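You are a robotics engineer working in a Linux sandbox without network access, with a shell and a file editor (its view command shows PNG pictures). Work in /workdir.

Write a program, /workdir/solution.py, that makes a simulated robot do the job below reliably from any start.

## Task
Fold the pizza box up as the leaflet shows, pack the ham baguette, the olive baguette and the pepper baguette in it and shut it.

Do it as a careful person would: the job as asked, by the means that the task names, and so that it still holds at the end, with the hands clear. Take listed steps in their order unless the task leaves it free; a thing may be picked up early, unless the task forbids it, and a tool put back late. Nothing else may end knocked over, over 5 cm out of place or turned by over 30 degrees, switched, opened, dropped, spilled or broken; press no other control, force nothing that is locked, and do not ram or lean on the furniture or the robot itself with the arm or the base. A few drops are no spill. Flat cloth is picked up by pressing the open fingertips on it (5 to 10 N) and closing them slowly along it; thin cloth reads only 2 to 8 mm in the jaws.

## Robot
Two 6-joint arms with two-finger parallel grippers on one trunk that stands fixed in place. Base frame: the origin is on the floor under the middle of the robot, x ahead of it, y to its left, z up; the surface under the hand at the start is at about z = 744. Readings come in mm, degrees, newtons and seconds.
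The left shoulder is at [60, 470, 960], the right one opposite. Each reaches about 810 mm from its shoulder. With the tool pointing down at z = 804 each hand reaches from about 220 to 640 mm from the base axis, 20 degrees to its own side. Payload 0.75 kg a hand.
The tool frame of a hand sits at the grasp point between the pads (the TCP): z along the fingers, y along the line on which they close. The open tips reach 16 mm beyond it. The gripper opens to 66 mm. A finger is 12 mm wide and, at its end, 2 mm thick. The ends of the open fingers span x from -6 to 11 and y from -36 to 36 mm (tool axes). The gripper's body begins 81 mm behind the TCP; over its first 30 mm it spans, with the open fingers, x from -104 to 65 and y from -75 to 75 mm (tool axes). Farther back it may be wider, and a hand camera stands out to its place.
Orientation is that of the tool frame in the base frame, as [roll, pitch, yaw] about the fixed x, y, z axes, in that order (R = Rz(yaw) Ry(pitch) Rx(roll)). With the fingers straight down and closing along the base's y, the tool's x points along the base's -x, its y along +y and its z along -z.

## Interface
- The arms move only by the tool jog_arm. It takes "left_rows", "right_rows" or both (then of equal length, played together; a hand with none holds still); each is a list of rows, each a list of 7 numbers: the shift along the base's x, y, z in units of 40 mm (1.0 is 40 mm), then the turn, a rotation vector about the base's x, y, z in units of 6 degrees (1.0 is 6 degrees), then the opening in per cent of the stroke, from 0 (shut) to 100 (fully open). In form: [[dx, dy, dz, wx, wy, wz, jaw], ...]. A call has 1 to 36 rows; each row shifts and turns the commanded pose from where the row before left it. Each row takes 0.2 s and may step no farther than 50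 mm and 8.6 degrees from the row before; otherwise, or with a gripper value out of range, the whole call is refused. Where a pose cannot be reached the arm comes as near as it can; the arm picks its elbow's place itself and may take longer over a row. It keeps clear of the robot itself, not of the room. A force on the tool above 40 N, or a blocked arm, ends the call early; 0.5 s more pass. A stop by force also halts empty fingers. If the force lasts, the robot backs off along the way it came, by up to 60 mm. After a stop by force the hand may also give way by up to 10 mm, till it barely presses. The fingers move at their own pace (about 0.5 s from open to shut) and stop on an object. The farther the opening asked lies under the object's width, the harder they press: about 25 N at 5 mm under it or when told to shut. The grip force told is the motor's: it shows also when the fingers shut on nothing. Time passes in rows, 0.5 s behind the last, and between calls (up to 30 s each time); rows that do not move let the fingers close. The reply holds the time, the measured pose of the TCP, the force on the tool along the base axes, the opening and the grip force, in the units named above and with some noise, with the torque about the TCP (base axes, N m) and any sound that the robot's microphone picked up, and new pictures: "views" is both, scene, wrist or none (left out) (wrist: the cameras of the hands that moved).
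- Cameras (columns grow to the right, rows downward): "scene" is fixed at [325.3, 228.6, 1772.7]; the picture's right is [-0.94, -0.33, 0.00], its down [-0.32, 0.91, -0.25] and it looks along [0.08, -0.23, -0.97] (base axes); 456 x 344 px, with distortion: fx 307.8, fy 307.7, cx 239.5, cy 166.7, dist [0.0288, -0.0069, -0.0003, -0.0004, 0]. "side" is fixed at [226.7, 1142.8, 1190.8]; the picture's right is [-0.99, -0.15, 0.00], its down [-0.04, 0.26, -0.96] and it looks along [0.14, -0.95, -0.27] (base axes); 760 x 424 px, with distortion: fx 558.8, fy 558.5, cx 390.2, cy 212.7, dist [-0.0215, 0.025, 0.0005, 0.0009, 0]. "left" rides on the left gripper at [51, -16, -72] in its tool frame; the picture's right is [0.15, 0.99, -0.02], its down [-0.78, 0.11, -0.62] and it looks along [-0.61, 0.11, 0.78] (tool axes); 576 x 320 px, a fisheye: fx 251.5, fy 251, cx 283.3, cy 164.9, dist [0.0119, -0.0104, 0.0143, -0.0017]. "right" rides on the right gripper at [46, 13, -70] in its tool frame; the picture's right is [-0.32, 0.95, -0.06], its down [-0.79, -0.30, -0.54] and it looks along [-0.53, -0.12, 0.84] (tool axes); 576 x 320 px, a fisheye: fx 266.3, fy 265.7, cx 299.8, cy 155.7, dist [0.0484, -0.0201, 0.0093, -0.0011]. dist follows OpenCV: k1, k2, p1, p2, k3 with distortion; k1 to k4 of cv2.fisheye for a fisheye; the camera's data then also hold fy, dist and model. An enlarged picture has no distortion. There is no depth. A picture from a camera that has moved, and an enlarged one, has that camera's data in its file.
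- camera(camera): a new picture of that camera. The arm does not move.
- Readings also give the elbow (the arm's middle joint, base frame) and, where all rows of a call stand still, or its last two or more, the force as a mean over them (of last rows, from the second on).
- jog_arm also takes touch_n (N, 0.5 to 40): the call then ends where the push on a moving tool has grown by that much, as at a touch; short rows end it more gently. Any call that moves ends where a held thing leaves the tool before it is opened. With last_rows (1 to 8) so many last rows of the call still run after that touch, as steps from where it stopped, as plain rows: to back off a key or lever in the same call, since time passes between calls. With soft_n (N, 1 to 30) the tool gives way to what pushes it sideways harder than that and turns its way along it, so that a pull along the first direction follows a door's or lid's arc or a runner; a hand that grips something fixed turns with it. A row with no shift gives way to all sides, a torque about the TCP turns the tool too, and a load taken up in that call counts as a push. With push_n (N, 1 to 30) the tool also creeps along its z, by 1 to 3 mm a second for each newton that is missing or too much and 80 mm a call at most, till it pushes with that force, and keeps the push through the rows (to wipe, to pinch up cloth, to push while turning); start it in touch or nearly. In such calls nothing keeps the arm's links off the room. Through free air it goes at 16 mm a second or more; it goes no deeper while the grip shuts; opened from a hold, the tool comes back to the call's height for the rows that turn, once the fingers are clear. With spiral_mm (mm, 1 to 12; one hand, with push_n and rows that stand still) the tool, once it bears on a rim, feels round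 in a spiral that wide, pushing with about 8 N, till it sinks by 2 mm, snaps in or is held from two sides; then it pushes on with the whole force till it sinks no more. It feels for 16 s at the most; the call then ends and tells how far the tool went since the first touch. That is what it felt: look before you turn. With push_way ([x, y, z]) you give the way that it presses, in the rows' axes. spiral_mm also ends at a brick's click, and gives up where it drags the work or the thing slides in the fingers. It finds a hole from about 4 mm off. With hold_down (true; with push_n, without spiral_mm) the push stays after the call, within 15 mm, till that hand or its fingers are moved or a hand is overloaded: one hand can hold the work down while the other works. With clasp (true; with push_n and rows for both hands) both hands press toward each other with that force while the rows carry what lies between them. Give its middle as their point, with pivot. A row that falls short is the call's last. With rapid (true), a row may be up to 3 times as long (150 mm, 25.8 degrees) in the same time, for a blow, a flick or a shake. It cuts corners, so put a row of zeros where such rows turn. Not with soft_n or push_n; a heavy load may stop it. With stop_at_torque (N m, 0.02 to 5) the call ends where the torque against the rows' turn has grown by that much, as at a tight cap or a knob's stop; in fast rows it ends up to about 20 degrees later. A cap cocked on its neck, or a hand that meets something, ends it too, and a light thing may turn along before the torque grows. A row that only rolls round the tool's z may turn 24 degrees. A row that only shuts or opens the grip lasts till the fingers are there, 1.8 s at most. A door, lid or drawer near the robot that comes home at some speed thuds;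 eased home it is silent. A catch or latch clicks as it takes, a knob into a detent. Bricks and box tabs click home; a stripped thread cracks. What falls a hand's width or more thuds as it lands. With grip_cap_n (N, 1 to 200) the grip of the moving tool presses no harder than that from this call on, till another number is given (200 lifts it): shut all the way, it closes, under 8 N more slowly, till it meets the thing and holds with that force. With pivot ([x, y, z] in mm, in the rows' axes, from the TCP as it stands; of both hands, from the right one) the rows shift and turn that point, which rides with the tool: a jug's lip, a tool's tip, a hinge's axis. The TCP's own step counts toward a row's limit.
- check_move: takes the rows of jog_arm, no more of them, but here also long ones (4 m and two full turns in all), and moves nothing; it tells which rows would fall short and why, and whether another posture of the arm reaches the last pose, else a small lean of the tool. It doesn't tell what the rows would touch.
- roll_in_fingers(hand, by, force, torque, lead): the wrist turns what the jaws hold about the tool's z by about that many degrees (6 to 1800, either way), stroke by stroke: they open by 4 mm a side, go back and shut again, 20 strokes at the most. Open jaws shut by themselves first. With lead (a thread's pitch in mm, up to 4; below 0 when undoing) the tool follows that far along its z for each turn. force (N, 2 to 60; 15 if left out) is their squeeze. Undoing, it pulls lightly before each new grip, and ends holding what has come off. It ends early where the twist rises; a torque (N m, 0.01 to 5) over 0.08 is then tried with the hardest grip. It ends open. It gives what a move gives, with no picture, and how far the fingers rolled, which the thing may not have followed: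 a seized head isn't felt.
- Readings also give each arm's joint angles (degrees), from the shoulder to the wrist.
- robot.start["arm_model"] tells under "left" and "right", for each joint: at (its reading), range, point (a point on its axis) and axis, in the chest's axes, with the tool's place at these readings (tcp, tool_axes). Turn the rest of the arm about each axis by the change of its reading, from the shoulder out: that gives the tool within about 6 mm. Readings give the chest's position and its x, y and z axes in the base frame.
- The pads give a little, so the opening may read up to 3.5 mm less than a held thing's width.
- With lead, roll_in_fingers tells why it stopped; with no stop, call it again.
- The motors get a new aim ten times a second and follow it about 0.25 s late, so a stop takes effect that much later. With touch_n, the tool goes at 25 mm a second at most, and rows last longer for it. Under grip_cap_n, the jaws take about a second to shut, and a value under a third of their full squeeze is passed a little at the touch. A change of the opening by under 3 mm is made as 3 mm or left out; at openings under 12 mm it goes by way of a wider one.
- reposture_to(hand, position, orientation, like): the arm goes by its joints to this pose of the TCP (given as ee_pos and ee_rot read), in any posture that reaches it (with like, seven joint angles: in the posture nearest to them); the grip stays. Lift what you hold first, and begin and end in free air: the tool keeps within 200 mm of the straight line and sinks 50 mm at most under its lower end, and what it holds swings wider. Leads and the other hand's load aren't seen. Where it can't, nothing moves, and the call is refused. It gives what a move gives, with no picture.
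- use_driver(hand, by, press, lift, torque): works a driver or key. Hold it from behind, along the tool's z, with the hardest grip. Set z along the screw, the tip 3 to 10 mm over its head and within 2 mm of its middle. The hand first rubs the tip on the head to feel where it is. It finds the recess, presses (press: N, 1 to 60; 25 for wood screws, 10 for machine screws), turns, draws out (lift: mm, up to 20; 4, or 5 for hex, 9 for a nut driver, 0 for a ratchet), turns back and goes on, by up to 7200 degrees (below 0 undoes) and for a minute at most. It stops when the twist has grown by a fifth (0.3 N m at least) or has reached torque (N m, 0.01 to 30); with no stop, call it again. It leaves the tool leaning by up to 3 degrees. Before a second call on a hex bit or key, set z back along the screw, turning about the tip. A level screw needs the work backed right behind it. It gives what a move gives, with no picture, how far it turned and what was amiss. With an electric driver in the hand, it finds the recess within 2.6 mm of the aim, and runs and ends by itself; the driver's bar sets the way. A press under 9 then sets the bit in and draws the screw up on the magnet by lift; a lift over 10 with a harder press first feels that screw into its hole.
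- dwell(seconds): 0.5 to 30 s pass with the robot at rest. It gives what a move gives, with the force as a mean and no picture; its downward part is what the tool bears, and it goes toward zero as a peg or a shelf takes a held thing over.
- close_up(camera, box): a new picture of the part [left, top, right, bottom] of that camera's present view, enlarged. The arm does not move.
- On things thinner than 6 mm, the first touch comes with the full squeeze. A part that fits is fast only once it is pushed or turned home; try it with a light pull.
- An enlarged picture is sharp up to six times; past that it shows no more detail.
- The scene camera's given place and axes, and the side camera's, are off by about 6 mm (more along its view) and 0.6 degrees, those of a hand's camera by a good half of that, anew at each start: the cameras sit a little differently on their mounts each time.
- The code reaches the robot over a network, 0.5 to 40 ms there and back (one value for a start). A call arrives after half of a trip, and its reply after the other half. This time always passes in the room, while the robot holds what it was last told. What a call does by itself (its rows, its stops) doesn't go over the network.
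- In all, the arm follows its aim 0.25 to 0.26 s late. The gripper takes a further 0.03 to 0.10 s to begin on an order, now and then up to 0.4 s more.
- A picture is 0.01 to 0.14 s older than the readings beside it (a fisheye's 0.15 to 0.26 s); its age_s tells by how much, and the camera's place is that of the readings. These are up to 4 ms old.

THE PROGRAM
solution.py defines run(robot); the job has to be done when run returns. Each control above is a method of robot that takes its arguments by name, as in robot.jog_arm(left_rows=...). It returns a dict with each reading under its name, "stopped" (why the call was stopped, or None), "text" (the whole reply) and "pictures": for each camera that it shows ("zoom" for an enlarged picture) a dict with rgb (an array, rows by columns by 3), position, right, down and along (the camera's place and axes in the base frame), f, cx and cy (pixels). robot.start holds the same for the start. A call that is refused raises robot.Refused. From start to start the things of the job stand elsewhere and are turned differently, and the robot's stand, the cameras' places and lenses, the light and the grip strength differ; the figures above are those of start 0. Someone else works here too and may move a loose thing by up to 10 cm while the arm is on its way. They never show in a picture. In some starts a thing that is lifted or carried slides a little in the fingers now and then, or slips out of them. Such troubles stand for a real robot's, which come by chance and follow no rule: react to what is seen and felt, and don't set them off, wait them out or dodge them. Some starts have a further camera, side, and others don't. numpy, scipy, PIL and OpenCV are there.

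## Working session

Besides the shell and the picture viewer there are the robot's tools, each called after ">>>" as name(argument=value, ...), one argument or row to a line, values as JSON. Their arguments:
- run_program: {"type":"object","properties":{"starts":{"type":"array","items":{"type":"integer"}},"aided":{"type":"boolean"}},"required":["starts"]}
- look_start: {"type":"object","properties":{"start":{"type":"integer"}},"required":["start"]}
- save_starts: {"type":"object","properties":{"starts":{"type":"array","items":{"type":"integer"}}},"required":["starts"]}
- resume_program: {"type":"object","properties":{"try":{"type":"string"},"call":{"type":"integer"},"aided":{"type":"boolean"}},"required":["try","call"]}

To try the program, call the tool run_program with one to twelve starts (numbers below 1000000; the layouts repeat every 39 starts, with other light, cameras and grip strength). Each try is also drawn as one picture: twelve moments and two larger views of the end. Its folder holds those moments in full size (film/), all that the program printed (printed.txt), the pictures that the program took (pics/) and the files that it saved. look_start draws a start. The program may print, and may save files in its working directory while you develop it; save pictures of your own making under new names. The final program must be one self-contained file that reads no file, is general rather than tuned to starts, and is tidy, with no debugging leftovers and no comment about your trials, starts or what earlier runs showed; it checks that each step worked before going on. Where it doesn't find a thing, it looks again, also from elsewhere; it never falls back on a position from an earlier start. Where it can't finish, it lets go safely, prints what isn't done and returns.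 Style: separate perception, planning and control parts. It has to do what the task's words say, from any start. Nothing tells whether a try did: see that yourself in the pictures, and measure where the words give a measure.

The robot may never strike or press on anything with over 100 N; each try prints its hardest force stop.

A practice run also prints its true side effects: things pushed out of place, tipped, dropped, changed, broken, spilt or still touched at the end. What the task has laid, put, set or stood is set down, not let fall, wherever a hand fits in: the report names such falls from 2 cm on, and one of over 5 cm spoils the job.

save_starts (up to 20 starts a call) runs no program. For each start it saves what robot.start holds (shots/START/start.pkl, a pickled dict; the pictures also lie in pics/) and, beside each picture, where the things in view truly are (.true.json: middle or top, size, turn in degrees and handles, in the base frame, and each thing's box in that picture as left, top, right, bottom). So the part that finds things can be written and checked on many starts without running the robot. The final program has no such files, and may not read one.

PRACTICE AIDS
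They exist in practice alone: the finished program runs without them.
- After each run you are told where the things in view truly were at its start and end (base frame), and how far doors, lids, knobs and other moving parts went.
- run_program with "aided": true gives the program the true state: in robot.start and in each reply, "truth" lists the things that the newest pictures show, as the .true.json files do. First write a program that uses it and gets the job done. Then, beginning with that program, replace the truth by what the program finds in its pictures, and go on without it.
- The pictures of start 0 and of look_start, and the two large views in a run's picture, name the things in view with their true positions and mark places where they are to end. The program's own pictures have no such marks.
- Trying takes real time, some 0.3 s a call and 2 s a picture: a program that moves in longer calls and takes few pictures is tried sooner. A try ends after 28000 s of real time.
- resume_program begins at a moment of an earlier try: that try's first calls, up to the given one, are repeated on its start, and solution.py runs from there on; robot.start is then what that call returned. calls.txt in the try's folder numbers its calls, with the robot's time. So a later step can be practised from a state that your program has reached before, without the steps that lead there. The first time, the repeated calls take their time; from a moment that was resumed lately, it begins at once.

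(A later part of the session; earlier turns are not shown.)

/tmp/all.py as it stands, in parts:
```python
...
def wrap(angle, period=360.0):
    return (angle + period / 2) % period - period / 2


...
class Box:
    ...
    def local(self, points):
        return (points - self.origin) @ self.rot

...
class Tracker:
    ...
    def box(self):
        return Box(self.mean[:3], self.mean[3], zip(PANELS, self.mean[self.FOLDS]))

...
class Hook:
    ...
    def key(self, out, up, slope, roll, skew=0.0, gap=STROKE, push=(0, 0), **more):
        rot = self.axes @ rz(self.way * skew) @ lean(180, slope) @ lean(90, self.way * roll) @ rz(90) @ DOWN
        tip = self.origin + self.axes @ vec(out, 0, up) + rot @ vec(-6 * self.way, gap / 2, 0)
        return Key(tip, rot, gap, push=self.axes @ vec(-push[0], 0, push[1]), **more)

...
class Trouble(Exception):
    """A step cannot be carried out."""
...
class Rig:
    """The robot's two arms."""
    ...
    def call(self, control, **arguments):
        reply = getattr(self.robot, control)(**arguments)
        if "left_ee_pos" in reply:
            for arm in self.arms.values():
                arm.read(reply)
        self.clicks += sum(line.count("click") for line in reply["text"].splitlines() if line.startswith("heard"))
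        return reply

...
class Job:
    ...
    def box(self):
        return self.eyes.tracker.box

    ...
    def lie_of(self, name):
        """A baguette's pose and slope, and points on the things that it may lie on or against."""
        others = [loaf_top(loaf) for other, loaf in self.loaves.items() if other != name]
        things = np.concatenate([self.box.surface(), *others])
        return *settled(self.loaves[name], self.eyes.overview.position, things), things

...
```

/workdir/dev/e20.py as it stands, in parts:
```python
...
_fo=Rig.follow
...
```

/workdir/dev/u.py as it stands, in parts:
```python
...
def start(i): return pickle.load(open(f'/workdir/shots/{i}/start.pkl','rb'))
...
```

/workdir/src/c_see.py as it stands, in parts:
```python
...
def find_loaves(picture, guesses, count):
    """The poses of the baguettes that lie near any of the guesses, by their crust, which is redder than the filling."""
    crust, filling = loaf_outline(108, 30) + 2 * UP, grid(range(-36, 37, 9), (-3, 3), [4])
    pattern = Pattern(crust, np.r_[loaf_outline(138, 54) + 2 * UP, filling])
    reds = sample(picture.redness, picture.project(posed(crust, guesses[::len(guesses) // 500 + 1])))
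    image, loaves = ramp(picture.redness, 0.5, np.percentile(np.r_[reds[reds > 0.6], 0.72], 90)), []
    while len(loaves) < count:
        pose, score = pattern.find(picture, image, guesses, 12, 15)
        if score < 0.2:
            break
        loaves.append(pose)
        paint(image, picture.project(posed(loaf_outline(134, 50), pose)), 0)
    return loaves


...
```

```bash
cd /workdir && sed -i 's/        if score < 0.2:/        if score < 0.12:/' src/c_see.py && grep -n "score < 0.12" src/c_see.py && sed -n 100,251p src/f_ctl.py; cat dry dryall; grep -n "packing" dev/dry.py
```

```text
185:        if score < 0.12:
        """Rows of (joints, gap, push) on straight lines through keys."""
        last, q, path = self.aim, self.q_aim + self.zero_error, []
        for key in keys:
            swing = turn_of(key.rot @ last.rot.T)
            n = int(max(np.linalg.norm(key.tip - last.tip) / key.step, np.linalg.norm(swing) / min(key.step, 6.5),
                        abs(key.gap - last.gap) / (3 * key.step)) + 0.8) or 1
            for t in np.arange(1, n + 1) / n:
                before, q = q, self.chain.solve(last.tip + t * (key.tip - last.tip), turn(t * swing) @ last.rot)
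                jump = np.abs(q - before).max()
                if not jump < 50:
                    raise Trouble(f"the {self.name} hand cannot reach {np.round(key.tip)}")
                path += [(part, last.gap + t * (key.gap - last.gap), last.push + t * (key.push - last.push))
                         for part in np.linspace(before, q, int(jump / 12) + 2)[1:]]
            last = key
        return path

    def rows_to(self, q, gap, push):
        """The rows that take the joints to `q`, with sag and friction made up for."""
        q = q - self.zero_error
        change = q - self.q_aim
        sense = np.where(np.abs(change) > 0.01, np.sign(change), self.sense)
        self.travel = np.where(sense == self.sense, self.travel, 0) + np.abs(change)
        tcp, rot = self.servo.command(q, sense, push)
        shift, swing = tcp - self.sent[0], turn_of(rot @ self.sent[1].T)
        self.sense, self.q_aim, self.sent, self.gap, self.push = sense, q, (tcp, rot), gap, push
        n = int(max(np.linalg.norm(shift) / 49, np.linalg.norm(swing) / 8.5)) + 1
        return [[*(shift / 40 / n).tolist(), *(swing / 6 / n).tolist(), self.jaw]] * n

    @property
    def jaw(self):
        return float(np.clip(100 * self.gap / STROKE, 0, 100))


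class Rig:
    """The robot's two arms."""

    def __init__(self, robot):
        self.robot = robot
        self.arms = {name: Arm(name, robot.start) for name in HANDS}
        self.chains = {name: arm.chain for name, arm in self.arms.items()}
        self.clicks = 0

    def call(self, control, **arguments):
        reply = getattr(self.robot, control)(**arguments)
        if "left_ee_pos" in reply:
            for arm in self.arms.values():
                arm.read(reply)
        self.clicks += sum(line.count("click") for line in reply["text"].splitlines() if line.startswith("heard"))
        return reply

    def play(self, paths, free=False, carrying=False, **options):
        """Run paths ({arm: [(joints, gap, push), ...]}) together."""
        length = max(len(path) for path in paths.values())
        done = stops = 0
        while done < length:
            rows, steps = {arm: [] for arm in paths}, []
            while done < length and len(steps) <= 32:
                for arm, path in paths.items():
                    rows[arm] += arm.rows_to(*path[min(done, len(path) - 1)])
                steps += [done] * (max(len(r) for r in rows.values()) - len(steps))
                for arm in paths:
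                    rows[arm] += [[0.0] * 6 + [arm.jaw]] * (len(steps) - len(rows[arm]))
                done += 1
            reply = self.call("jog_arm", **{arm.name + "_rows": r for arm, r in rows.items()}, **options)
            stopped = reply["stopped"] or "out of reach" in reply["text"] and "a pose is out of reach"
            if stopped:
                for arm in paths:
                    arm.restart()
                stops += 1
                if carrying or stops > 12 or "held thing" not in stopped:
                    raise Trouble(stopped)
                done = steps[max(int(re.search(r"row (\d+)|$", stopped)[1] or 0) - 1, 0)]
        for arm in paths:
            if free:
                arm.servo.learn(arm.q_aim, arm.q_read, arm.sense, arm.travel)
            arm.travel = np.zeros(6)

    def follow(self, arm, keys, holder=None, **options):
        """Go through keys; a holder braces against the level part of their push."""
        paths, arm.at_work = {arm: arm.line(keys)}, True
        if holder:
            q, down = holder.q_aim + holder.zero_error, holder.push[2]
            paths[holder] = [(q, holder.gap, vec(*-push[:2], down)) for _, _, push in paths[arm]]
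        self.play(paths, **options)

    def reach(self, arm, most=24.0):
        """Bear harder in the way of the present push till the hand has got to its aim."""
        q, key = arm.q_aim + arm.zero_error, arm.aim
        way, force = unit(key.push), np.linalg.norm(key.push)
        while force <= most and way @ (key.tip - arm.pose[0]) > 0.7:
            arm.q_aim = arm.q_read.copy()
            self.play({arm: [(q, key.gap, way * (force - 2))]})
            force += min(0.8 + 0.6 * way @ (key.tip - arm.pose[0]), 4)

    def swing(self, outwards):
        """Swing both arms aside, high above the table."""
        routes = {arm: Route(arm.chain, [arm.q, parked(hand, outwards)], (STROKE, STROKE))
                  for hand, arm in self.arms.items()}
        self.play({arm: [(q, STROKE, np.zeros(3)) for q in route.joints] for arm, route in routes.items()}, free=True)

    def travel(self, room, box, goals):
        """Take hands through the air to their goals: a key, or joint angles."""
        starts = {hand: (arm.q_aim + arm.zero_error, arm.gap) for hand, arm in self.arms.items()}
        goals = {hand: (self.chains[hand].solve(goal.tip, goal.rot), goal.gap) if isinstance(goal, Key)
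                 else (goal, STROKE) for hand, goal in goals.items()}
        if not all(np.isfinite(q).all() for q, _ in goals.values()):
            raise NoWay("a hand cannot reach where it is needed")
        cost, routes = plan_routes(self.chains, room, box, starts, goals)
        if cost > 200:
            raise NoWay("there is no free way for the hands")
        self.play({self.arms[hand]: [(q, gap, np.zeros(3)) for q, gap in rows] for hand, rows in routes.items()},
                  free=True, grip_cap_n=200)
        for hand in goals:
            self.arms[hand].at_work = False

    def allows(self, ways):
        """Whether the robot would take its hands, one after the other, through keys ({arm: keys})."""
        rows = {arm: [] for arm in ways}
        for arm, keys in ways.items():
            joints = [arm.chain.solve(key.tip, key.rot) - arm.zero_error for key in keys]
            if not np.isfinite(joints).all():
                return False
            poses = [arm.sent, *(arm.servo.command(q, 0, key.push) for q, key in zip(joints, keys))]
            for (a, b), other in product(zip(poses, poses[1:]), ways):
                move = np.r_[(b[0] - a[0]) / 40, turn_of(b[1] @ a[1].T) / 6] * (other is arm)
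                rows[other].append([*move.tolist(), other.jaw])
        reply = self.call("check_move", **{arm.name + "_rows": r for arm, r in rows.items()})
        return "every row is in reach" in reply["text"]

    def let_go(self, *arms):
        """Stop pushing, open the jaws, and draw each hand back by the first way that is open to it."""
        paths, backs = {}, []
        for arm in arms:
            arm.q_aim = arm.q_read.copy()
            eased = lifted(arm.aim, 0)
            loose = replace(eased, gap=np.clip(max(arm.gap, arm.width + 10), 36, STROKE))
            paths[arm] = arm.line([eased, loose, loose, loose])
            backs.append([(arm, lifted(loose, 0, length * unit(rise * UP - loose.rot[:, 2]), step=15))
                          for length, rise in product((48, 24), (1, 9, 0))])
        if paths:
            self.play(paths)
        for arm, back in sum(zip(*backs), ()):
            with suppress(Trouble):
                if arm in paths and self.allows({arm: [back]}):
                    self.play({arm: arm.line([back])})
                    del paths[arm]

    def press(self, arm, key, newtons):
        """Set the hand down at a key, then bear straight down from where it rests."""
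        self.follow(arm, [lifted(key, 8), replace(key, push=-6 * UP, step=4)])
        arm.q_aim, arm.sense = arm.q_read.copy(), vec(0, 1, 0, 0, 0, 0)
        self.play({arm: [(arm.q, arm.gap, -newtons * UP)]})
./py dev/dry.py ${S:-12} 2>&1 | tail -${T:-8} | grep -v "^ *[~^]*$"
#!/bin/bash
# dry runs on many layouts, two at a time
cd /workdir; cp solution.py /tmp/sol_dry.py; mkdir -p /tmp/dry
echo ${@:-$(seq 0 38)} | tr ' ' '\n' | SOL=/tmp/sol_dry.py OMP_NUM_THREADS=1 OPENBLAS_NUM_THREADS=1 PYTHONPATH=/workdir:$PYTHONPATH xargs -P2 -I{} sh -c 'python3 dev/dry.py {} > /tmp/dry/{}.txt 2>&1'
for i in ${@:-$(seq 0 38)}; do echo "$i: $(grep '^ plan' /tmp/dry/$i.txt | grep -v 'P=1 ' | awk '{for(k=1;k<=NF;k++) if($k~/^P=/){printf "%s:%s ",$(k-1),$(k+2)}}')| $(grep -h 'TROUBLE\|Error\|Not done' /tmp/dry/$i.txt | tail -1) $(tail -1 /tmp/dry/$i.txt | cut -d' ' -f6-)"; done
```

```bash
cd /workdir && cat > dev/drop.py <<'E'
# practice only: opens the jaws part way through a carry, to exercise the recovery
UNTIL='shutting'
DROPPED=set(); NOW=[None]
_pk=Job.pack
def _pk2(self,name):
    NOW[0]=name; l,s,_=self.lie_of(name); t=EXTRA.get(name+' baguette',{})
    say(len(LOG),'pack',name,'local',self.box.local(l[:3]),f'yaw {wrap(l[3]-self.box.yaw,180):.0f} slope {s}','| d',l[:3]-t.get('centre',np.zeros(3)),'tilt',t.get('tilt')); _pk(self,name)
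Job.pack=_pk2
_fo3=Rig.follow
def _fo4(self,arm,keys,*a,**k):
    if k.get('carrying') and len(keys)>=9 and NOW[0] not in DROPPED and NOW[0] in DROP:
        DROPPED.add(NOW[0]); box=JOB[0].box; rng=np.random.default_rng(int(abs(self.robot.start['left_ee_pos'][0])*10)+len(DROPPED))
        near=[i for i,key in enumerate(keys) if np.abs(box.local(key.tip)[:2]).max()<135]
        i=int(rng.choice(near)); _fo3(self,arm,keys[:i+1],*a,**k)
        _fo(self,arm,[replace(keys[i],gap=66.0,step=40)]*3); self.call('camera',camera='scene')
        say(len(LOG),'DROP',NOW[0],box.local(keys[i].tip)); raise Trouble('dropped')
    _fo3(self,arm,keys,*a,**k)
Rig.follow=_fo4
DROP=('pepper',)
E
./mk dev/e20.py dev/drop.py && sed -n 1,60p dev/dry.py | head -70
```

```text
# kinematic dry run of solution.py with perception stubbed: catches reach errors and typos
import sys,os,pickle,numpy as np,time
from dev.u import start,truth,boxpose
n=int(sys.argv[1]) if len(sys.argv)>1 else 12
os.makedirs(f'/tmp/dry/{n}',exist_ok=True); src=open(os.environ.get('SOL','/workdir/solution.py')).read(); os.chdir(f'/tmp/dry/{n}')
exec(compile(src,'/workdir/solution.py','exec'))
T=[0]; TR=truth(n%39)
for k,v in pickle.load(open('/workdir/dev/rooms.pkl','rb'))[n%39].items(): TR.setdefault(k,v)
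EXTRA.update(TR); O,A=boxpose(TR); O=O-1.6*UP
class Fake:
    class Refused(Exception): pass
    def __init__(s): s.start=start(n%39)
    def __getattr__(s,k):
        def f(**kw):
            T[0]+=kw.get('seconds',0)+(k=='jog_arm')*(.5+.2*len(kw.get('left_rows',kw.get('right_rows',[]))))
            return dict(text='every row is in reach'*(k=='check_move'),time=T[0],stopped=None,pictures=dict(PICS,zoom=PICS['scene']))
        return f
PICS=start(n%39)['pictures']
_play=Rig.play
def play(self,paths,**kw):
    kw.pop('free',None); _play(self,paths,**kw)
    for a in paths: a.q_read=a.q_aim.copy(); a.width=44 if kw.get('grip_cap_n')==GENTLE_GRIP or kw.get('carrying') else a.gap
Rig.play=play
MAX={}
_rk=Job.run_keys
def rk(self,w,keys,*a):
    _rk(self,w,keys,*a)
    for k in keys:
        for p,v in k.folds.items(): MAX[p]=max(MAX.get(p,0),v)
    TF.update({p:90 if p in('front','rim','inner') and 'inner' in MAX else 35 if p=='back' else -1 if p=='lid' else .57*v for p,v in MAX.items()})
    if 'inner' in MAX: TF.update({p:89 for p in('far','near','far front ear','near front ear')})
Job.run_keys=rk; Job.note=lambda *a:None
def upd(self,views,*a,**k):
    self.tracker.assume_folds(SHUT if MAX.get('lid',0)>85 else TF)
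    return True
def fb(self):
    self.tracker=self.tracker or Tracker(self.rig.chains,[*O,np.degrees(A)]); return True
P4=lambda k,z:vec(*TR[k]['centre'][:2],O[2]+z,TR[k]['yaw'])
Eyes.update=upd; Eyes.find_box=fb; Eyes.learn_colours=lambda *a:None; Eyes.take=Eyes.close_up=Eyes.box_view=lambda s,*a:s.rig.call('camera') and None
Eyes.find_room=lambda s,e,c:(P4('leaflet',0),(P4('baking tray',0),vec(*TR['baking tray']['size'][:2],28)),{k:vec(*JOB[0].box.at(0,SLOTS[k],16),JOB[0].box.yaw) if k in JOB[0].packed else P4(k+' baguette',16) for k in SLOTS})
Eyes.find_folds=lambda s,v,n:list(PANELS); Eyes.find_loaf=lambda s,h,l:l
_st=Job.seat_tabs
def st(self,*a): self.rig.clicks=2; _st(self,*a)
Job.seat_tabs=st
def snap(*a,**k): pass
def savelog(): pass
def jobstate(): pass
if os.path.exists('/workdir/dev/dry_more.py'): exec(open('/workdir/dev/dry_more.py').read())
try: run(Fake())
finally: builtins.print(open('out.txt').read(),end='')
builtins.print('dry end',n,len(LOG),'calls',round(T[0]),'s; cpu',round(time.process_time()))
```

```bash
cd /workdir && ./mk dev/e20.py && S=12 T=14 ./dry; RES=066_start232:540 ./mk dev/e20.py dev/drop.py; ls -d runs/066_start232*
```

```text
 plan for_packing P=1 0.2s 2.9 [356. -52.] -15 left sc1.5
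443 end t611  | 0 0 0 w44 g0 p0
444 end t616  | 0 0 0 w44 g0 p0
448 end t619  | 0 0 0 w44 g0 p0
== 451 shutting the box
 plan in_turn P=1 0.0s 3.3 [356. -52.] -15 left sc0.0 sc1.0 sc0.0
 plan in_turn P=1175 8.0s 3.4 [356. -52.] -6 left sc0.0 sc0.5 sc0.0
459 over t634  | 0 0 0 w66 g0 p0
465 over t646  | 0 0 0 w66 g0 p2
468 over t655  | 0 0 0 w60 g0 p0
469 over t659  | 0 0 0 w66 g0 p0
475 set t668  | 0 0 0 w63 g0 p6
The box is folded, packed and shut.
dry end 12 500 calls 700 s; cpu 86
runs/066_start232
```

```bash
cd /workdir && ./mk dev/e20.py dev/drop.py && S=12 T=22 ./dry
```

```text
416 end t564  | 0 0 0 w44 g0 p0
420 end t567  | 0 0 0 w44 g0 p0
== 423 packing the olive baguette
423 pack olive local [ 85.  387.9  16. ] yaw -66 slope 0 | d [0.  0.  2.1] tilt 0
 plan for_packing P=1 0.3s 0.6 [356. -52.] -15 left sc0.6
429 end t585  | 0 0 0 w44 g0 p0
430 end t591  | 0 0 0 w44 g0 p0
434 end t594  | 0 0 0 w44 g0 p0
== 437 packing the pepper baguette
437 pack pepper local [  1.3 364.1  16. ] yaw 69 slope 0 | d [0.  0.  2.1] tilt 0
 plan for_packing P=1 0.2s 2.9 [356. -52.] -15 left sc1.5
443 end t611  | 0 0 0 w44 g0 p0
444 end t616  | 0 0 0 w44 g0 p0
446 DROP pepper [-0. 52. 70.]
Trouble in packing the pepper baguette: dropped
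451 pack pepper local [  1.3 364.1  16. ] yaw 69 slope 0 | d [0.  0.  2.1] tilt 0
 plan for_packing P=1 0.3s 3.2 [356. -52.] -15 left sc1.8
457 end t633  | 0 0 0 w44 g0 p0
458 end t637  | 0 0 0 w44 g0 p0
462 end t641  | 0 0 0 w44 g0 p0
Not done: shutting the box (halt).
dry end 12 466 calls 649 s; cpu 76
```

```bash
cd /workdir && sed -i "s/^DROP=.*/DROP=('ham','olive','pepper')/" dev/drop.py && ./mk dev/e20.py dev/drop.py
```

```text
(no output)
```

>>> run_program(
  starts=[232,236,238,240,243,246,249,252,255,258,261,264],
  aided=true,
)

```text
start 232: the program ran to its end; ended at 1158 s after 698 calls; force stops 0; side effects: olive baguette was dropped, not set down; olive baguette was let fall 4 cm into its place; picture: runs/071_start232/film.png
truly, at the start (base frame, mm): pizza box middle [338.0, -238.0, 747.0], turned 172.0 degrees; ham baguette middle [436.0, 68.0, 759.0], turned -115.0 degrees; pizza box inside top [338.0, -239.0, 749.0], turned 172.0 degrees; olive baguette middle [362.0, 94.0, 759.0], turned 71.0 degrees; pepper baguette middle [513.0, 49.0, 759.0], turned 75.0 degrees; baking tray middle [430.0, 76.0, 751.0], turned -114.0 degrees; pizza box back wall middle [320.0, -357.0, 747.0], turned to -0.0 degrees (shut 90.0, open 0.0); pizza box left side middle [453.0, -255.0, 747.0], turned to 0.0 degrees (shut 90.0, open 0.0); pizza box inner wall middle [364.0, -64.0, 747.0], turned to 0.0 degrees (shut 90.0, open 0.0); pizza box left back ear middle [435.0, -373.0, 747.0], turned to 0.0 degrees (shut 90.0, open 0.0); pizza box right side middle [224.0, -221.0, 747.0], turned to 0.0 degrees (shut 90.0, open 0.0); pizza box wall top middle [360.0, -91.0, 747.0], turned to -0.0 degrees (shut 90.0, open 0.0); pizza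 box right back ear middle [206.0, -340.0, 747.0], turned to 0.0 degrees (shut 90.0, open 0.0); pizza box front wall middle [356.0, -118.0, 747.0], turned to -0.0 degrees (shut 90.0, open 0.0); pizza box left front ear middle [470.0, -133.0, 747.0], turned to -0.0 degrees (shut 90.0, open 0.0); pizza box right front ear middle [242.0, -100.0, 747.0], turned to -0.0 degrees (shut 90.0, open 0.0)
truly, at the end (base frame, mm): pizza box middle [323.0, -132.0, 747.0], turned -174.0 degrees; ham baguette middle [335.0, -194.0, 758.0], turned -174.0 degrees; pizza box inside top [324.0, -134.0, 749.0], turned -174.0 degrees; olive baguette middle [300.0, 6.0, 755.0], turned 11.0 degrees; pepper baguette middle [513.0, 50.0, 759.0], turned 75.0 degrees; pizza box lid flap middle [352.0, -419.0, 898.0], turned to 50.9 degrees (shut 90.0, open 0.0); pizza box left lid wing middle [429.0, -326.0, 844.0], turned to 94.5 degrees (shut 90.0, open 0.0); pizza box lid middle [345.0, -343.0, 827.0], turned to -0.9 degrees (shut 90.0, open 0.0); pizza box right lid wing middle [257.0, -343.0, 844.0], turned to 88.7 degrees (shut 90.0, open 0.0); leaflet middle [642.0, -392.0, 879.0], turned -106.0 degrees; pizza box left back ear middle [398.0, -221.0, 772.0], turned to 84.2 degrees (shut 90.0, open 0.0); pizza box back wall middle [335.0, -248.0, 761.0], turned to 35.2 degrees (shut 90.0, open 0.0); pizza box right back ear middle [268.0, -234.0, 772.0], turned to 83.8 degrees (shut 90.0, open 0.0); pizza box left side middle [415.0, -123.0, 772.0], turned to 89.0 degrees (shut 90.0, open 0.0); pizza box right side middle [232.0, -141.0, 772.0], turned to 88.8 degrees (shut 90.0, open 0.0); baking tray middle [431.0, 77.0, 751.0], turned -114.0 degrees
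truly, parts that move: pizza box back wall turns from 90 (shut) to 0 (open) degrees: -0 at the start, -0.6 to 90.1 on the way, 35.2 at the end; pizza box left side turns from 90 (shut) to 0 (open) degrees: 0 at the start, 0 to 158.8 on the way, 89 at the end; pizza box inner wall turns from 90 (shut) to 0 (open) degrees: 0 at the start, 0 to 109.2 on the way, 98.2 at the end; pizza box left back ear turns from 90 (shut) to 0 (open) degrees: 0 at the start, -71.8 to 142.6 on the way, 84.2 at the end; pizza box right side turns from 90 (shut) to 0 (open) degrees: 0 at the start, 0 to 147.8 on the way, 88.8 at the end; pizza box wall top turns from 90 (shut) to 0 (open) degrees: -0 at the start, -0 to 97.7 on the way, 80.8 at the end; pizza box right back ear turns from 90 (shut) to 0 (open) degrees: 0 at the start, -32.4 to 143.9 on the way, 83.8 at the end; pizza box front wall turns from 90 (shut) to 0 (open) degrees: -0 at the start, -0 to 90.6 on the way, 89.5 at the end

start 236: the program ran to its end; ended at 1203 s after 706 calls; force stops 0; side effects: olive baguette broken; olive baguette was let fall 5 cm into its place; picture: runs/071_start236/film.png
truly, at the start (base frame, mm): pizza box middle [328.0, -239.0, 738.0], turned -167.0 degrees; ham baguette middle [331.0, 166.0, 751.0], turned -102.0 degrees; pizza box inside top [329.0, -240.0, 740.0], turned -167.0 degrees; olive baguette middle [502.0, 186.0, 751.0], turned 55.0 degrees; pepper baguette middle [403.0, 175.0, 751.0], turned -90.0 degrees; baking tray middle [416.0, 171.0, 742.0], turned 85.0 degrees; pizza box left side middle [441.0, -213.0, 738.0], turned to 0.0 degrees (shut 90.0, open 0.0); pizza box front wall middle [302.0, -121.0, 738.0], turned to -0.0 degrees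 (shut 90.0, open 0.0); pizza box back wall middle [355.0, -357.0, 738.0], turned to -0.0 degrees (shut 90.0, open 0.0); pizza box right side middle [215.0, -264.0, 738.0], turned to 0.0 degrees (shut 90.0, open 0.0); pizza box left front ear middle [414.0, -94.0, 738.0], turned to -0.0 degrees (shut 90.0, open 0.0); pizza box wall top middle [296.0, -94.0, 738.0], turned to -0.0 degrees (shut 90.0, open 0.0); pizza box inner wall middle [290.0, -68.0, 738.0], turned to 0.0 degrees (shut 90.0, open 0.0); pizza box left back ear middle [467.0, -331.0, 738.0], turned to 0.0 degrees (shut 90.0, open 0.0); pizza box right front ear middle [188.0, -145.0, 738.0], turned to -0.0 degrees (shut 90.0, open 0.0); pizza box right back ear middle [242.0, -381.0, 738.0], turned to 0.0 degrees (shut 90.0, open 0.0)
truly, at the end (base frame, mm): pizza box middle [320.0, -22.0, 738.0], turned 176.0 degrees; ham baguette middle [326.0, -85.0, 751.0], turned 177.0 degrees; pizza box inside top [320.0, -24.0, 740.0], turned 176.0 degrees; olive baguette middle [335.0, -37.0, 749.0], turned 8.0 degrees; pepper baguette middle [317.0, 31.0, 751.0], turned -3.0 degrees; pizza box lid flap middle [298.0, -316.0, 881.0], turned to 51.8 degrees (shut 90.0, open 0.0); pizza box left lid wing middle [389.0, -236.0, 831.0], turned to 96.3 degrees (shut 90.0, open 0.0); pizza box lid middle [304.0, -236.0, 813.0], turned to -1.4 degrees (shut 90.0, open 0.0); pizza box right lid wing middle [220.0, -223.0, 831.0], turned to 95.5 degrees (shut 90.0, open 0.0); leaflet middle [707.0, -283.0, 870.0], turned -89.0 degrees; baking tray middle [417.0, 173.0, 742.0], turned 85.0 degrees; pizza box left back ear middle [378.0, -122.0, 762.0], turned to 84.9 degrees (shut 90.0, open 0.0); pizza box back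 wall middle [312.0, -139.0, 752.0], turned to 33.2 degrees (shut 90.0, open 0.0); pizza box wall top middle [327.0, 71.0, 787.0], turned to 80.2 degrees (shut 90.0, open 0.0); pizza box right back ear middle [249.0, -109.0, 763.0], turned to 93.4 degrees (shut 90.0, open 0.0); pizza box left front ear middle [389.0, 66.0, 763.0], turned to 89.6 degrees (shut 90.0, open 0.0)
truly, parts that move: pizza box left side turns from 90 (shut) to 0 (open) degrees: 0 at the start, 0 to 158.9 on the way, 89.8 at the end; pizza box front wall turns from 90 (shut) to 0 (open) degrees: -0 at the start, -0 to 90.6 on the way, 89.5 at the end; pizza box back wall turns from 90 (shut) to 0 (open) degrees: -0 at the start, -0.4 to 89.6 on the way, 33.2 at the end; pizza box right side turns from 90 (shut) to 0 (open) degrees: 0 at the start, 0 to 145.7 on the way, 88.9 at the end; pizza box left front ear turns from 90 (shut) to 0 (open) degrees: -0 at the start, -72.1 to 138.9 on the way, 89.6 at the end; pizza box wall top turns from 90 (shut) to 0 (open) degrees: -0 at the start, -0 to 97.9 on the way, 80.2 at the end; pizza box inner wall turns from 90 (shut) to 0 (open) degrees: 0 at the start, 0 to 109.2 on the way, 98.8 at the end; pizza box left back ear turns from 90 (shut) to 0 (open) degrees: 0 at the start, -72.1 to 144.6 on the way, 84.9 at the end

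start 238: the program ran to its end; ended at 1313 s after 747 calls; force stops 0; side effects: ham baguette was dropped, not set down; ham baguette was let fall 5 cm into its place; olive baguette was let fall 4 cm into its place; picture: runs/071_start238/film.png
truly, at the start (base frame, mm): pizza box middle [298.0, -197.0, 744.0], turned 168.0 degrees; ham baguette middle [547.0, -14.0, 756.0], turned 32.0 degrees; pizza box inside top [298.0, -199.0, 745.0], turned 168.0 degrees; olive baguette middle [473.0, 127.0, 756.0], turned -156.0 degrees; pepper baguette middle [509.0, 58.0, 756.0], turned -173.0 degrees; pizza box inner wall middle [334.0, -26.0, 744.0], turned to 0.0 degrees (shut 90.0, open 0.0); pizza box front wall middle [323.0, -79.0, 744.0], turned to -0.0 degrees (shut 90.0, open 0.0); pizza box wall top middle [328.0, -52.0, 744.0], turned to -0.0 degrees (shut 90.0, open 0.0); pizza box right front ear middle [210.0, -54.0, 744.0], turned to -0.0 degrees (shut 90.0, open 0.0); pizza box left side middle [411.0, -221.0, 744.0], turned to 0.0 degrees (shut 90.0, open 0.0); pizza box right side middle [185.0, -173.0, 744.0], turned to 0.0 degrees (shut 90.0, open 0.0); pizza box back wall middle [273.0, -315.0, 744.0], turned to -0.0 degrees (shut 90.0, open 0.0); pizza box left front ear middle [436.0, -101.0, 744.0], turned to -0.0 degrees (shut 90.0, open 0.0); pizza box left back ear middle [386.0, -339.0, 744.0], turned to 0.0 degrees (shut 90.0, open 0.0); pizza box right back ear middle [160.0, -291.0, 744.0], turned to 0.0 degrees (shut 90.0, open 0.0); baking tray middle [509.0, 58.0, 747.0], turned -159.0 degrees
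truly, at the end (base frame, mm): pizza box middle [303.0, -41.0, 744.0], turned 174.0 degrees; ham baguette middle [299.0, -100.0, 755.0], turned -8.0 degrees; pizza box inside top [303.0, -43.0, 745.0], turned 174.0 degrees; olive baguette middle [399.0, 88.0, 773.0], turned -162.0 degrees; pepper baguette middle [518.0, 61.0, 756.0], turned -168.0 degrees; pizza box lid flap middle [272.0, -324.0, 899.0], turned to 52.9 degrees (shut 90.0, open 0.0); pizza box left lid wing middle [368.0, -251.0, 843.0], turned to 87.7 degrees (shut 90.0, open 0.0); pizza box lid middle [280.0, -250.0, 826.0], turned to -0.8 degrees (shut 90.0, open 0.0); leaflet middle [614.0, -469.0, 875.0], turned -111.0 degrees; pizza box right lid wing middle [196.0, -232.0, 843.0], turned to 94.4 degrees (shut 90.0, open 0.0); pizza box left back ear middle [357.0, -142.0, 768.0], turned to 88.4 degrees (shut 90.0, open 0.0); pizza box back wall middle [290.0, -157.0, 758.0], turned to 36.4 degrees (shut 90.0, open 0.0); pizza box right back ear middle [228.0, -128.0, 768.0], turned to 88.2 degrees (shut 90.0, open 0.0); pizza box wall top middle [313.0, 52.0, 792.0], turned to 80.5 degrees (shut 90.0, open 0.0); pizza box left side middle [394.0, -51.0, 768.0], turned to 89.7 degrees (shut 90.0, open 0.0); pizza box front wall middle [314.0, 55.0, 768.0], turned to 89.5 degrees (shut 90.0, open 0.0)
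truly, parts that move: pizza box inner wall turns from 90 (shut) to 0 (open) degrees: 0 at the start, 0 to 109.4 on the way, 98.6 at the end; pizza box front wall turns from 90 (shut) to 0 (open) degrees: -0 at the start, -0 to 91.4 on the way, 89.5 at the end; pizza box wall top turns from 90 (shut) to 0 (open) degrees: -0 at the start, -0 to 98.1 on the way, 80.5 at the end; pizza box right front ear turns from 90 (shut) to 0 (open) degrees: -0 at the start, -11.1 to 136.9 on the way, 89.6 at the end; pizza box left side turns from 90 (shut) to 0 (open) degrees: 0 at the start, 0 to 147.1 on the way, 89.7 at the end; pizza box right side turns from 90 (shut) to 0 (open) degrees: 0 at the start, 0 to 145.8 on the way, 88.7 at the end; pizza box back wall turns from 90 (shut) to 0 (open) degrees: -0 at the start, -0.5 to 89.7 on the way, 36.4 at the end; pizza box left front ear turns from 90 (shut) to 0 (open) degrees: -0 at the start, -28.3 to 139.4 on the way, 89.6 at the end

start 240: the program ran to its end; ended at 1128 s after 655 calls; force stops 0; side effects: none; picture: runs/071_start240/film.png
truly, at the start (base frame, mm): pizza box middle [344.0, -140.0, 734.0], turned 115.0 degrees; ham baguette middle [537.0, 272.0, 746.0], turned -157.0 degrees; pizza box inside top [343.0, -141.0, 735.0], turned 115.0 degrees; olive baguette middle [598.0, 202.0, 746.0], turned 46.0 degrees; pepper baguette middle [463.0, 323.0, 746.0], turned -145.0 degrees; baking tray middle [534.0, 260.0, 738.0], turned 41.0 degrees; pizza box right front ear middle [406.0, 16.0, 734.0], turned to -0.0 degrees (shut 90.0, open 0.0); pizza box right side middle [295.0, -36.0, 734.0], turned to 0.0 degrees (shut 90.0, open 0.0); pizza box right back ear middle [186.0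, -87.0, 734.0], turned to 0.0 degrees (shut 90.0, open 0.0); pizza box back wall middle [235.0, -192.0, 734.0], turned to -0.0 degrees (shut 90.0, open 0.0); pizza box front wall middle [454.0, -89.0, 734.0], turned to -0.0 degrees (shut 90.0, open 0.0); pizza box left side middle [393.0, -245.0, 734.0], turned to 0.0 degrees (shut 90.0, open 0.0); pizza box wall top middle [478.0, -78.0, 734.0], turned to -0.0 degrees (shut 90.0, open 0.0); pizza box left back ear middle [284.0, -296.0, 734.0], turned to 0.0 degrees (shut 90.0, open 0.0); pizza box inner wall middle [503.0, -66.0, 734.0], turned to 0.0 degrees (shut 90.0, open 0.0); pizza box lid middle [130.0, -240.0, 734.0], turned to 0.0 degrees (shut 90.0, open 0.0)
truly, at the end (base frame, mm): pizza box middle [347.0, -9.0, 734.0], turned 166.0 degrees; ham baguette middle [330.0, -78.0, 745.0], turned 167.0 degrees; pizza box inside top [347.0, -10.0, 735.0], turned 166.0 degrees; olive baguette middle [342.0, -20.0, 745.0], turned -14.0 degrees; pepper baguette middle [365.0, 48.0, 745.0], turned 165.0 degrees; pizza box lid flap middle [278.0, -292.0, 880.0], turned to 51.1 degrees (shut 90.0, open 0.0); pizza box left lid wing middle [381.0, -229.0, 828.0], turned to 96.2 degrees (shut 90.0, open 0.0); pizza box lid middle [297.0, -216.0, 811.0], turned to -1.0 degrees (shut 90.0, open 0.0); pizza box right lid wing middle [215.0, -188.0, 828.0], turned to 94.3 degrees (shut 90.0, open 0.0); baking tray middle [542.0, 256.0, 738.0], turned 41.0 degrees; leaflet middle [677.0, -247.0, 865.0], turned -124.0 degrees; pizza box left back ear middle [388.0, -116.0, 758.0], turned to 86.6 degrees (shut 90.0, open 0.0); pizza box back wall middle [320.0, -122.0, 747.0], turned to 33.9 degrees (shut 90.0, open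 0.0); pizza box wall top middle [370.0, 82.0, 783.0], turned to 81.9 degrees (shut 90.0, open 0.0); pizza box front wall middle [371.0, 85.0, 758.0], turned to 89.5 degrees (shut 90.0, open 0.0); pizza box right front ear middle [309.0, 97.0, 759.0], turned to 89.6 degrees (shut 90.0, open 0.0)
truly, parts that move: pizza box right front ear turns from 90 (shut) to 0 (open) degrees: -0 at the start, -43.4 to 132.9 on the way, 89.6 at the end; pizza box right side turns from 90 (shut) to 0 (open) degrees: 0 at the start, 0 to 150.3 on the way, 88.8 at the end; pizza box right back ear turns from 90 (shut) to 0 (open) degrees: 0 at the start, -43.4 to 150.3 on the way, 87 at the end; pizza box back wall turns from 90 (shut) to 0 (open) degrees: -0 at the start, -1.6 to 89.6 on the way, 33.9 at the end; pizza box front wall turns from 90 (shut) to 0 (open) degrees: -0 at the start, -0 to 91.3 on the way, 89.5 at the end; pizza box left side turns from 90 (shut) to 0 (open) degrees: 0 at the start, 0 to 145.7 on the way, 89.4 at the end; pizza box wall top turns from 90 (shut) to 0 (open) degrees: -0 at the start, -0 to 97.6 on the way, 81.9 at the end; pizza box left back ear turns from 90 (shut) to 0 (open) degrees: 0 at the start, -26.6 to 146.5 on the way, 86.6 at the end

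start 243: the program ran to its end; ended at 1204 s after 707 calls; force stops 0; side effects: pepper baguette was dropped, not set down; pepper baguette was let fall 5 cm into its place; picture: runs/071_start243/film.png
truly, at the start (base frame, mm): pizza box middle [479.0, -118.0, 738.0], turned -168.0 degrees; ham baguette middle [563.0, 248.0, 751.0], turned -93.0 degrees; pizza box inside top [479.0, -120.0, 740.0], turned -168.0 degrees; olive baguette middle [406.0, 277.0, 751.0], turned 68.0 degrees; pepper baguette middle [483.0, 271.0, 751.0], turned 66.0 degrees; baking tray middle [472.0, 272.0, 742.0], turned 70.0 degrees; pizza box right front ear middle [340.0, -23.0, 738.0], turned to -0.0 degrees (shut 90.0, open 0.0); pizza box right side middle [365.0, -143.0, 738.0], turned to 0.0 degrees (shut 90.0, open 0.0); pizza box inner wall middle [442.0, 53.0, 738.0], turned to 0.0 degrees (shut 90.0, open 0.0); pizza box front wall middle [453.0, 0.0, 738.0], turned to -0.0 degrees (shut 90.0, open 0.0); pizza box wall top middle [448.0, 27.0, 738.0], turned to -0.0 degrees (shut 90.0, open 0.0); pizza box right back ear middle [391.0, -260.0, 738.0], turned to 0.0 degrees (shut 90.0, open 0.0); pizza box left front ear middle [566.0, 26.0, 738.0], turned to -0.0 degrees (shut 90.0, open 0.0); pizza box back wall middle [504.0, -236.0, 738.0], turned to -0.0 degrees (shut 90.0, open 0.0)
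truly, at the end (base frame, mm): pizza box middle [373.0, 52.0, 738.0], turned 178.0 degrees; ham baguette middle [374.0, -9.0, 750.0], turned -2.0 degrees; pizza box inside top [373.0, 50.0, 740.0], turned 178.0 degrees; olive baguette middle [373.0, 49.0, 750.0], turned -1.0 degrees; pepper baguette middle [365.0, 191.0, 747.0], turned -21.0 degrees; pizza box lid flap middle [365.0, -241.0, 883.0], turned to 50.9 degrees (shut 90.0, open 0.0); pizza box left lid wing middle [452.0, -157.0, 832.0], turned to 96.4 degrees (shut 90.0, open 0.0); pizza box lid middle [367.0, -162.0, 814.0], turned to -1.3 degrees (shut 90.0, open 0.0); baking tray middle [481.0, 263.0, 742.0], turned 70.0 degrees; pizza box right lid wing middle [280.0, -152.0, 832.0], turned to 89.9 degrees (shut 90.0, open 0.0); pizza box wall top middle [375.0, 145.0, 787.0], turned to 80.3 degrees (shut 90.0, open 0.0); pizza box front wall middle [375.0, 148.0, 762.0], turned to 89.5 degrees (shut 90.0, open 0.0); pizza box left front ear middle [438.0, 143.0, 763.0], turned to 89.6 degrees (shut 90.0, open 0.0); pizza box inner wall middle [375.0, 141.0, 764.0], turned to 98.7 degrees (shut 90.0, open 0.0); pizza box right front ear middle [313.0, 147.0, 762.0], turned to 89.6 degrees (shut 90.0, open 0.0); pizza box back wall middle [369.0, -65.0, 752.0], turned to 33.9 degrees (shut 90.0, open 0.0)
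truly, parts that move: pizza box right front ear turns from 90 (shut) to 0 (open) degrees: -0 at the start, -28.4 to 136.5 on the way, 89.6 at the end; pizza box right side turns from 90 (shut) to 0 (open) degrees: 0 at the start, 0 to 146.9 on the way, 90 at the end; pizza box inner wall turns from 90 (shut) to 0 (open) degrees: 0 at the start, 0 to 109.2 on the way, 98.7 at the end; pizza box front wall turns from 90 (shut) to 0 (open) degrees: -0 at the start, -0.1 to 90.6 on the way, 89.5 at the end; pizza box wall top turns from 90 (shut) to 0 (open) degrees: -0 at the start, -0 to 97.7 on the way, 80.3 at the end; pizza box right back ear turns from 90 (shut) to 0 (open) degrees: 0 at the start, -28.4 to 149.5 on the way, 87.3 at the end; pizza box left front ear turns from 90 (shut) to 0 (open) degrees: -0 at the start, -28.9 to 135.2 on the way, 89.6 at the end; pizza box back wall turns from 90 (shut) to 0 (open) degrees: -0 at the start, -0.6 to 90 on the way, 33.9 at the end

start 246: the program ran to its end; ended at 1020 s after 610 calls; force stops 0; side effects: none; picture: runs/071_start246/film.png
truly, at the start (base frame, mm): pizza box middle [404.0, -52.0, 733.0], turned -177.0 degrees; ham baguette middle [377.0, 336.0, 745.0], turned 61.0 degrees; pizza box inside top [404.0, -53.0, 734.0], turned -177.0 degrees; olive baguette middle [536.0, 302.0, 745.0], turned -81.0 degrees; pepper baguette middle [449.0, 300.0, 745.0], turned -126.0 degrees; pizza box right side middle [289.0, -58.0, 733.0], turned to 0.0 degrees (shut 90.0, open 0.0); pizza box right front ear middle [281.0, 64.0, 733.0], turned to -0.0 degrees (shut 90.0, open 0.0); pizza box front wall middle [397.0, 69.0, 733.0], turned to -0.0 degrees (shut 90.0, open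 0.0); pizza box wall top middle [395.0, 96.0, 733.0], turned to -0.0 degrees (shut 90.0, open 0.0); pizza box inner wall middle [394.0, 123.0, 733.0], turned to 0.0 degrees (shut 90.0, open 0.0); pizza box right back ear middle [296.0, -178.0, 733.0], turned to 0.0 degrees (shut 90.0, open 0.0); pizza box back wall middle [411.0, -172.0, 733.0], turned to -0.0 degrees (shut 90.0, open 0.0); pizza box left side middle [519.0, -45.0, 733.0], turned to 0.0 degrees (shut 90.0, open 0.0); pizza box left front ear middle [512.0, 78.0, 733.0], turned to -0.0 degrees (shut 90.0, open 0.0); baking tray middle [466.0, 314.0, 737.0], turned 85.0 degrees; pizza box left back ear middle [526.0, -165.0, 733.0], turned to 0.0 degrees (shut 90.0, open 0.0)
truly, at the end (base frame, mm): pizza box middle [383.0, -22.0, 733.0], turned -174.0 degrees; ham baguette middle [387.0, -80.0, 743.0], turned 6.0 degrees; pizza box inside top [383.0, -24.0, 734.0], turned -174.0 degrees; olive baguette middle [382.0, -34.0, 743.0], turned 1.0 degrees; pepper baguette middle [379.0, 33.0, 743.0], turned -174.0 degrees; pizza box lid flap middle [416.0, -315.0, 874.0], turned to 52.6 degrees (shut 90.0, open 0.0); pizza box right lid wing middle [320.0, -238.0, 824.0], turned to 91.3 degrees (shut 90.0, open 0.0); pizza box lid middle [407.0, -236.0, 807.0], turned to -1.4 degrees (shut 90.0, open 0.0); pizza box left lid wing middle [492.0, -219.0, 824.0], turned to 92.7 degrees (shut 90.0, open 0.0); baking tray middle [474.0, 312.0, 737.0], turned 85.0 degrees; pizza box back wall middle [396.0, -138.0, 746.0], turned to 32.9 degrees (shut 90.0, open 0.0); pizza box right back ear middle [329.0, -124.0, 757.0], turned to 84.3 degrees (shut 90.0, open 0.0); pizza box left back ear middle [459.0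, -110.0, 757.0], turned to 83.3 degrees (shut 90.0, open 0.0); pizza box wall top middle [372.0, 71.0, 781.0], turned to 81.2 degrees (shut 90.0, open 0.0); pizza box left front ear middle [435.0, 78.0, 757.0], turned to 89.6 degrees (shut 90.0, open 0.0); pizza box front wall middle [372.0, 74.0, 757.0], turned to 89.5 degrees (shut 90.0, open 0.0)
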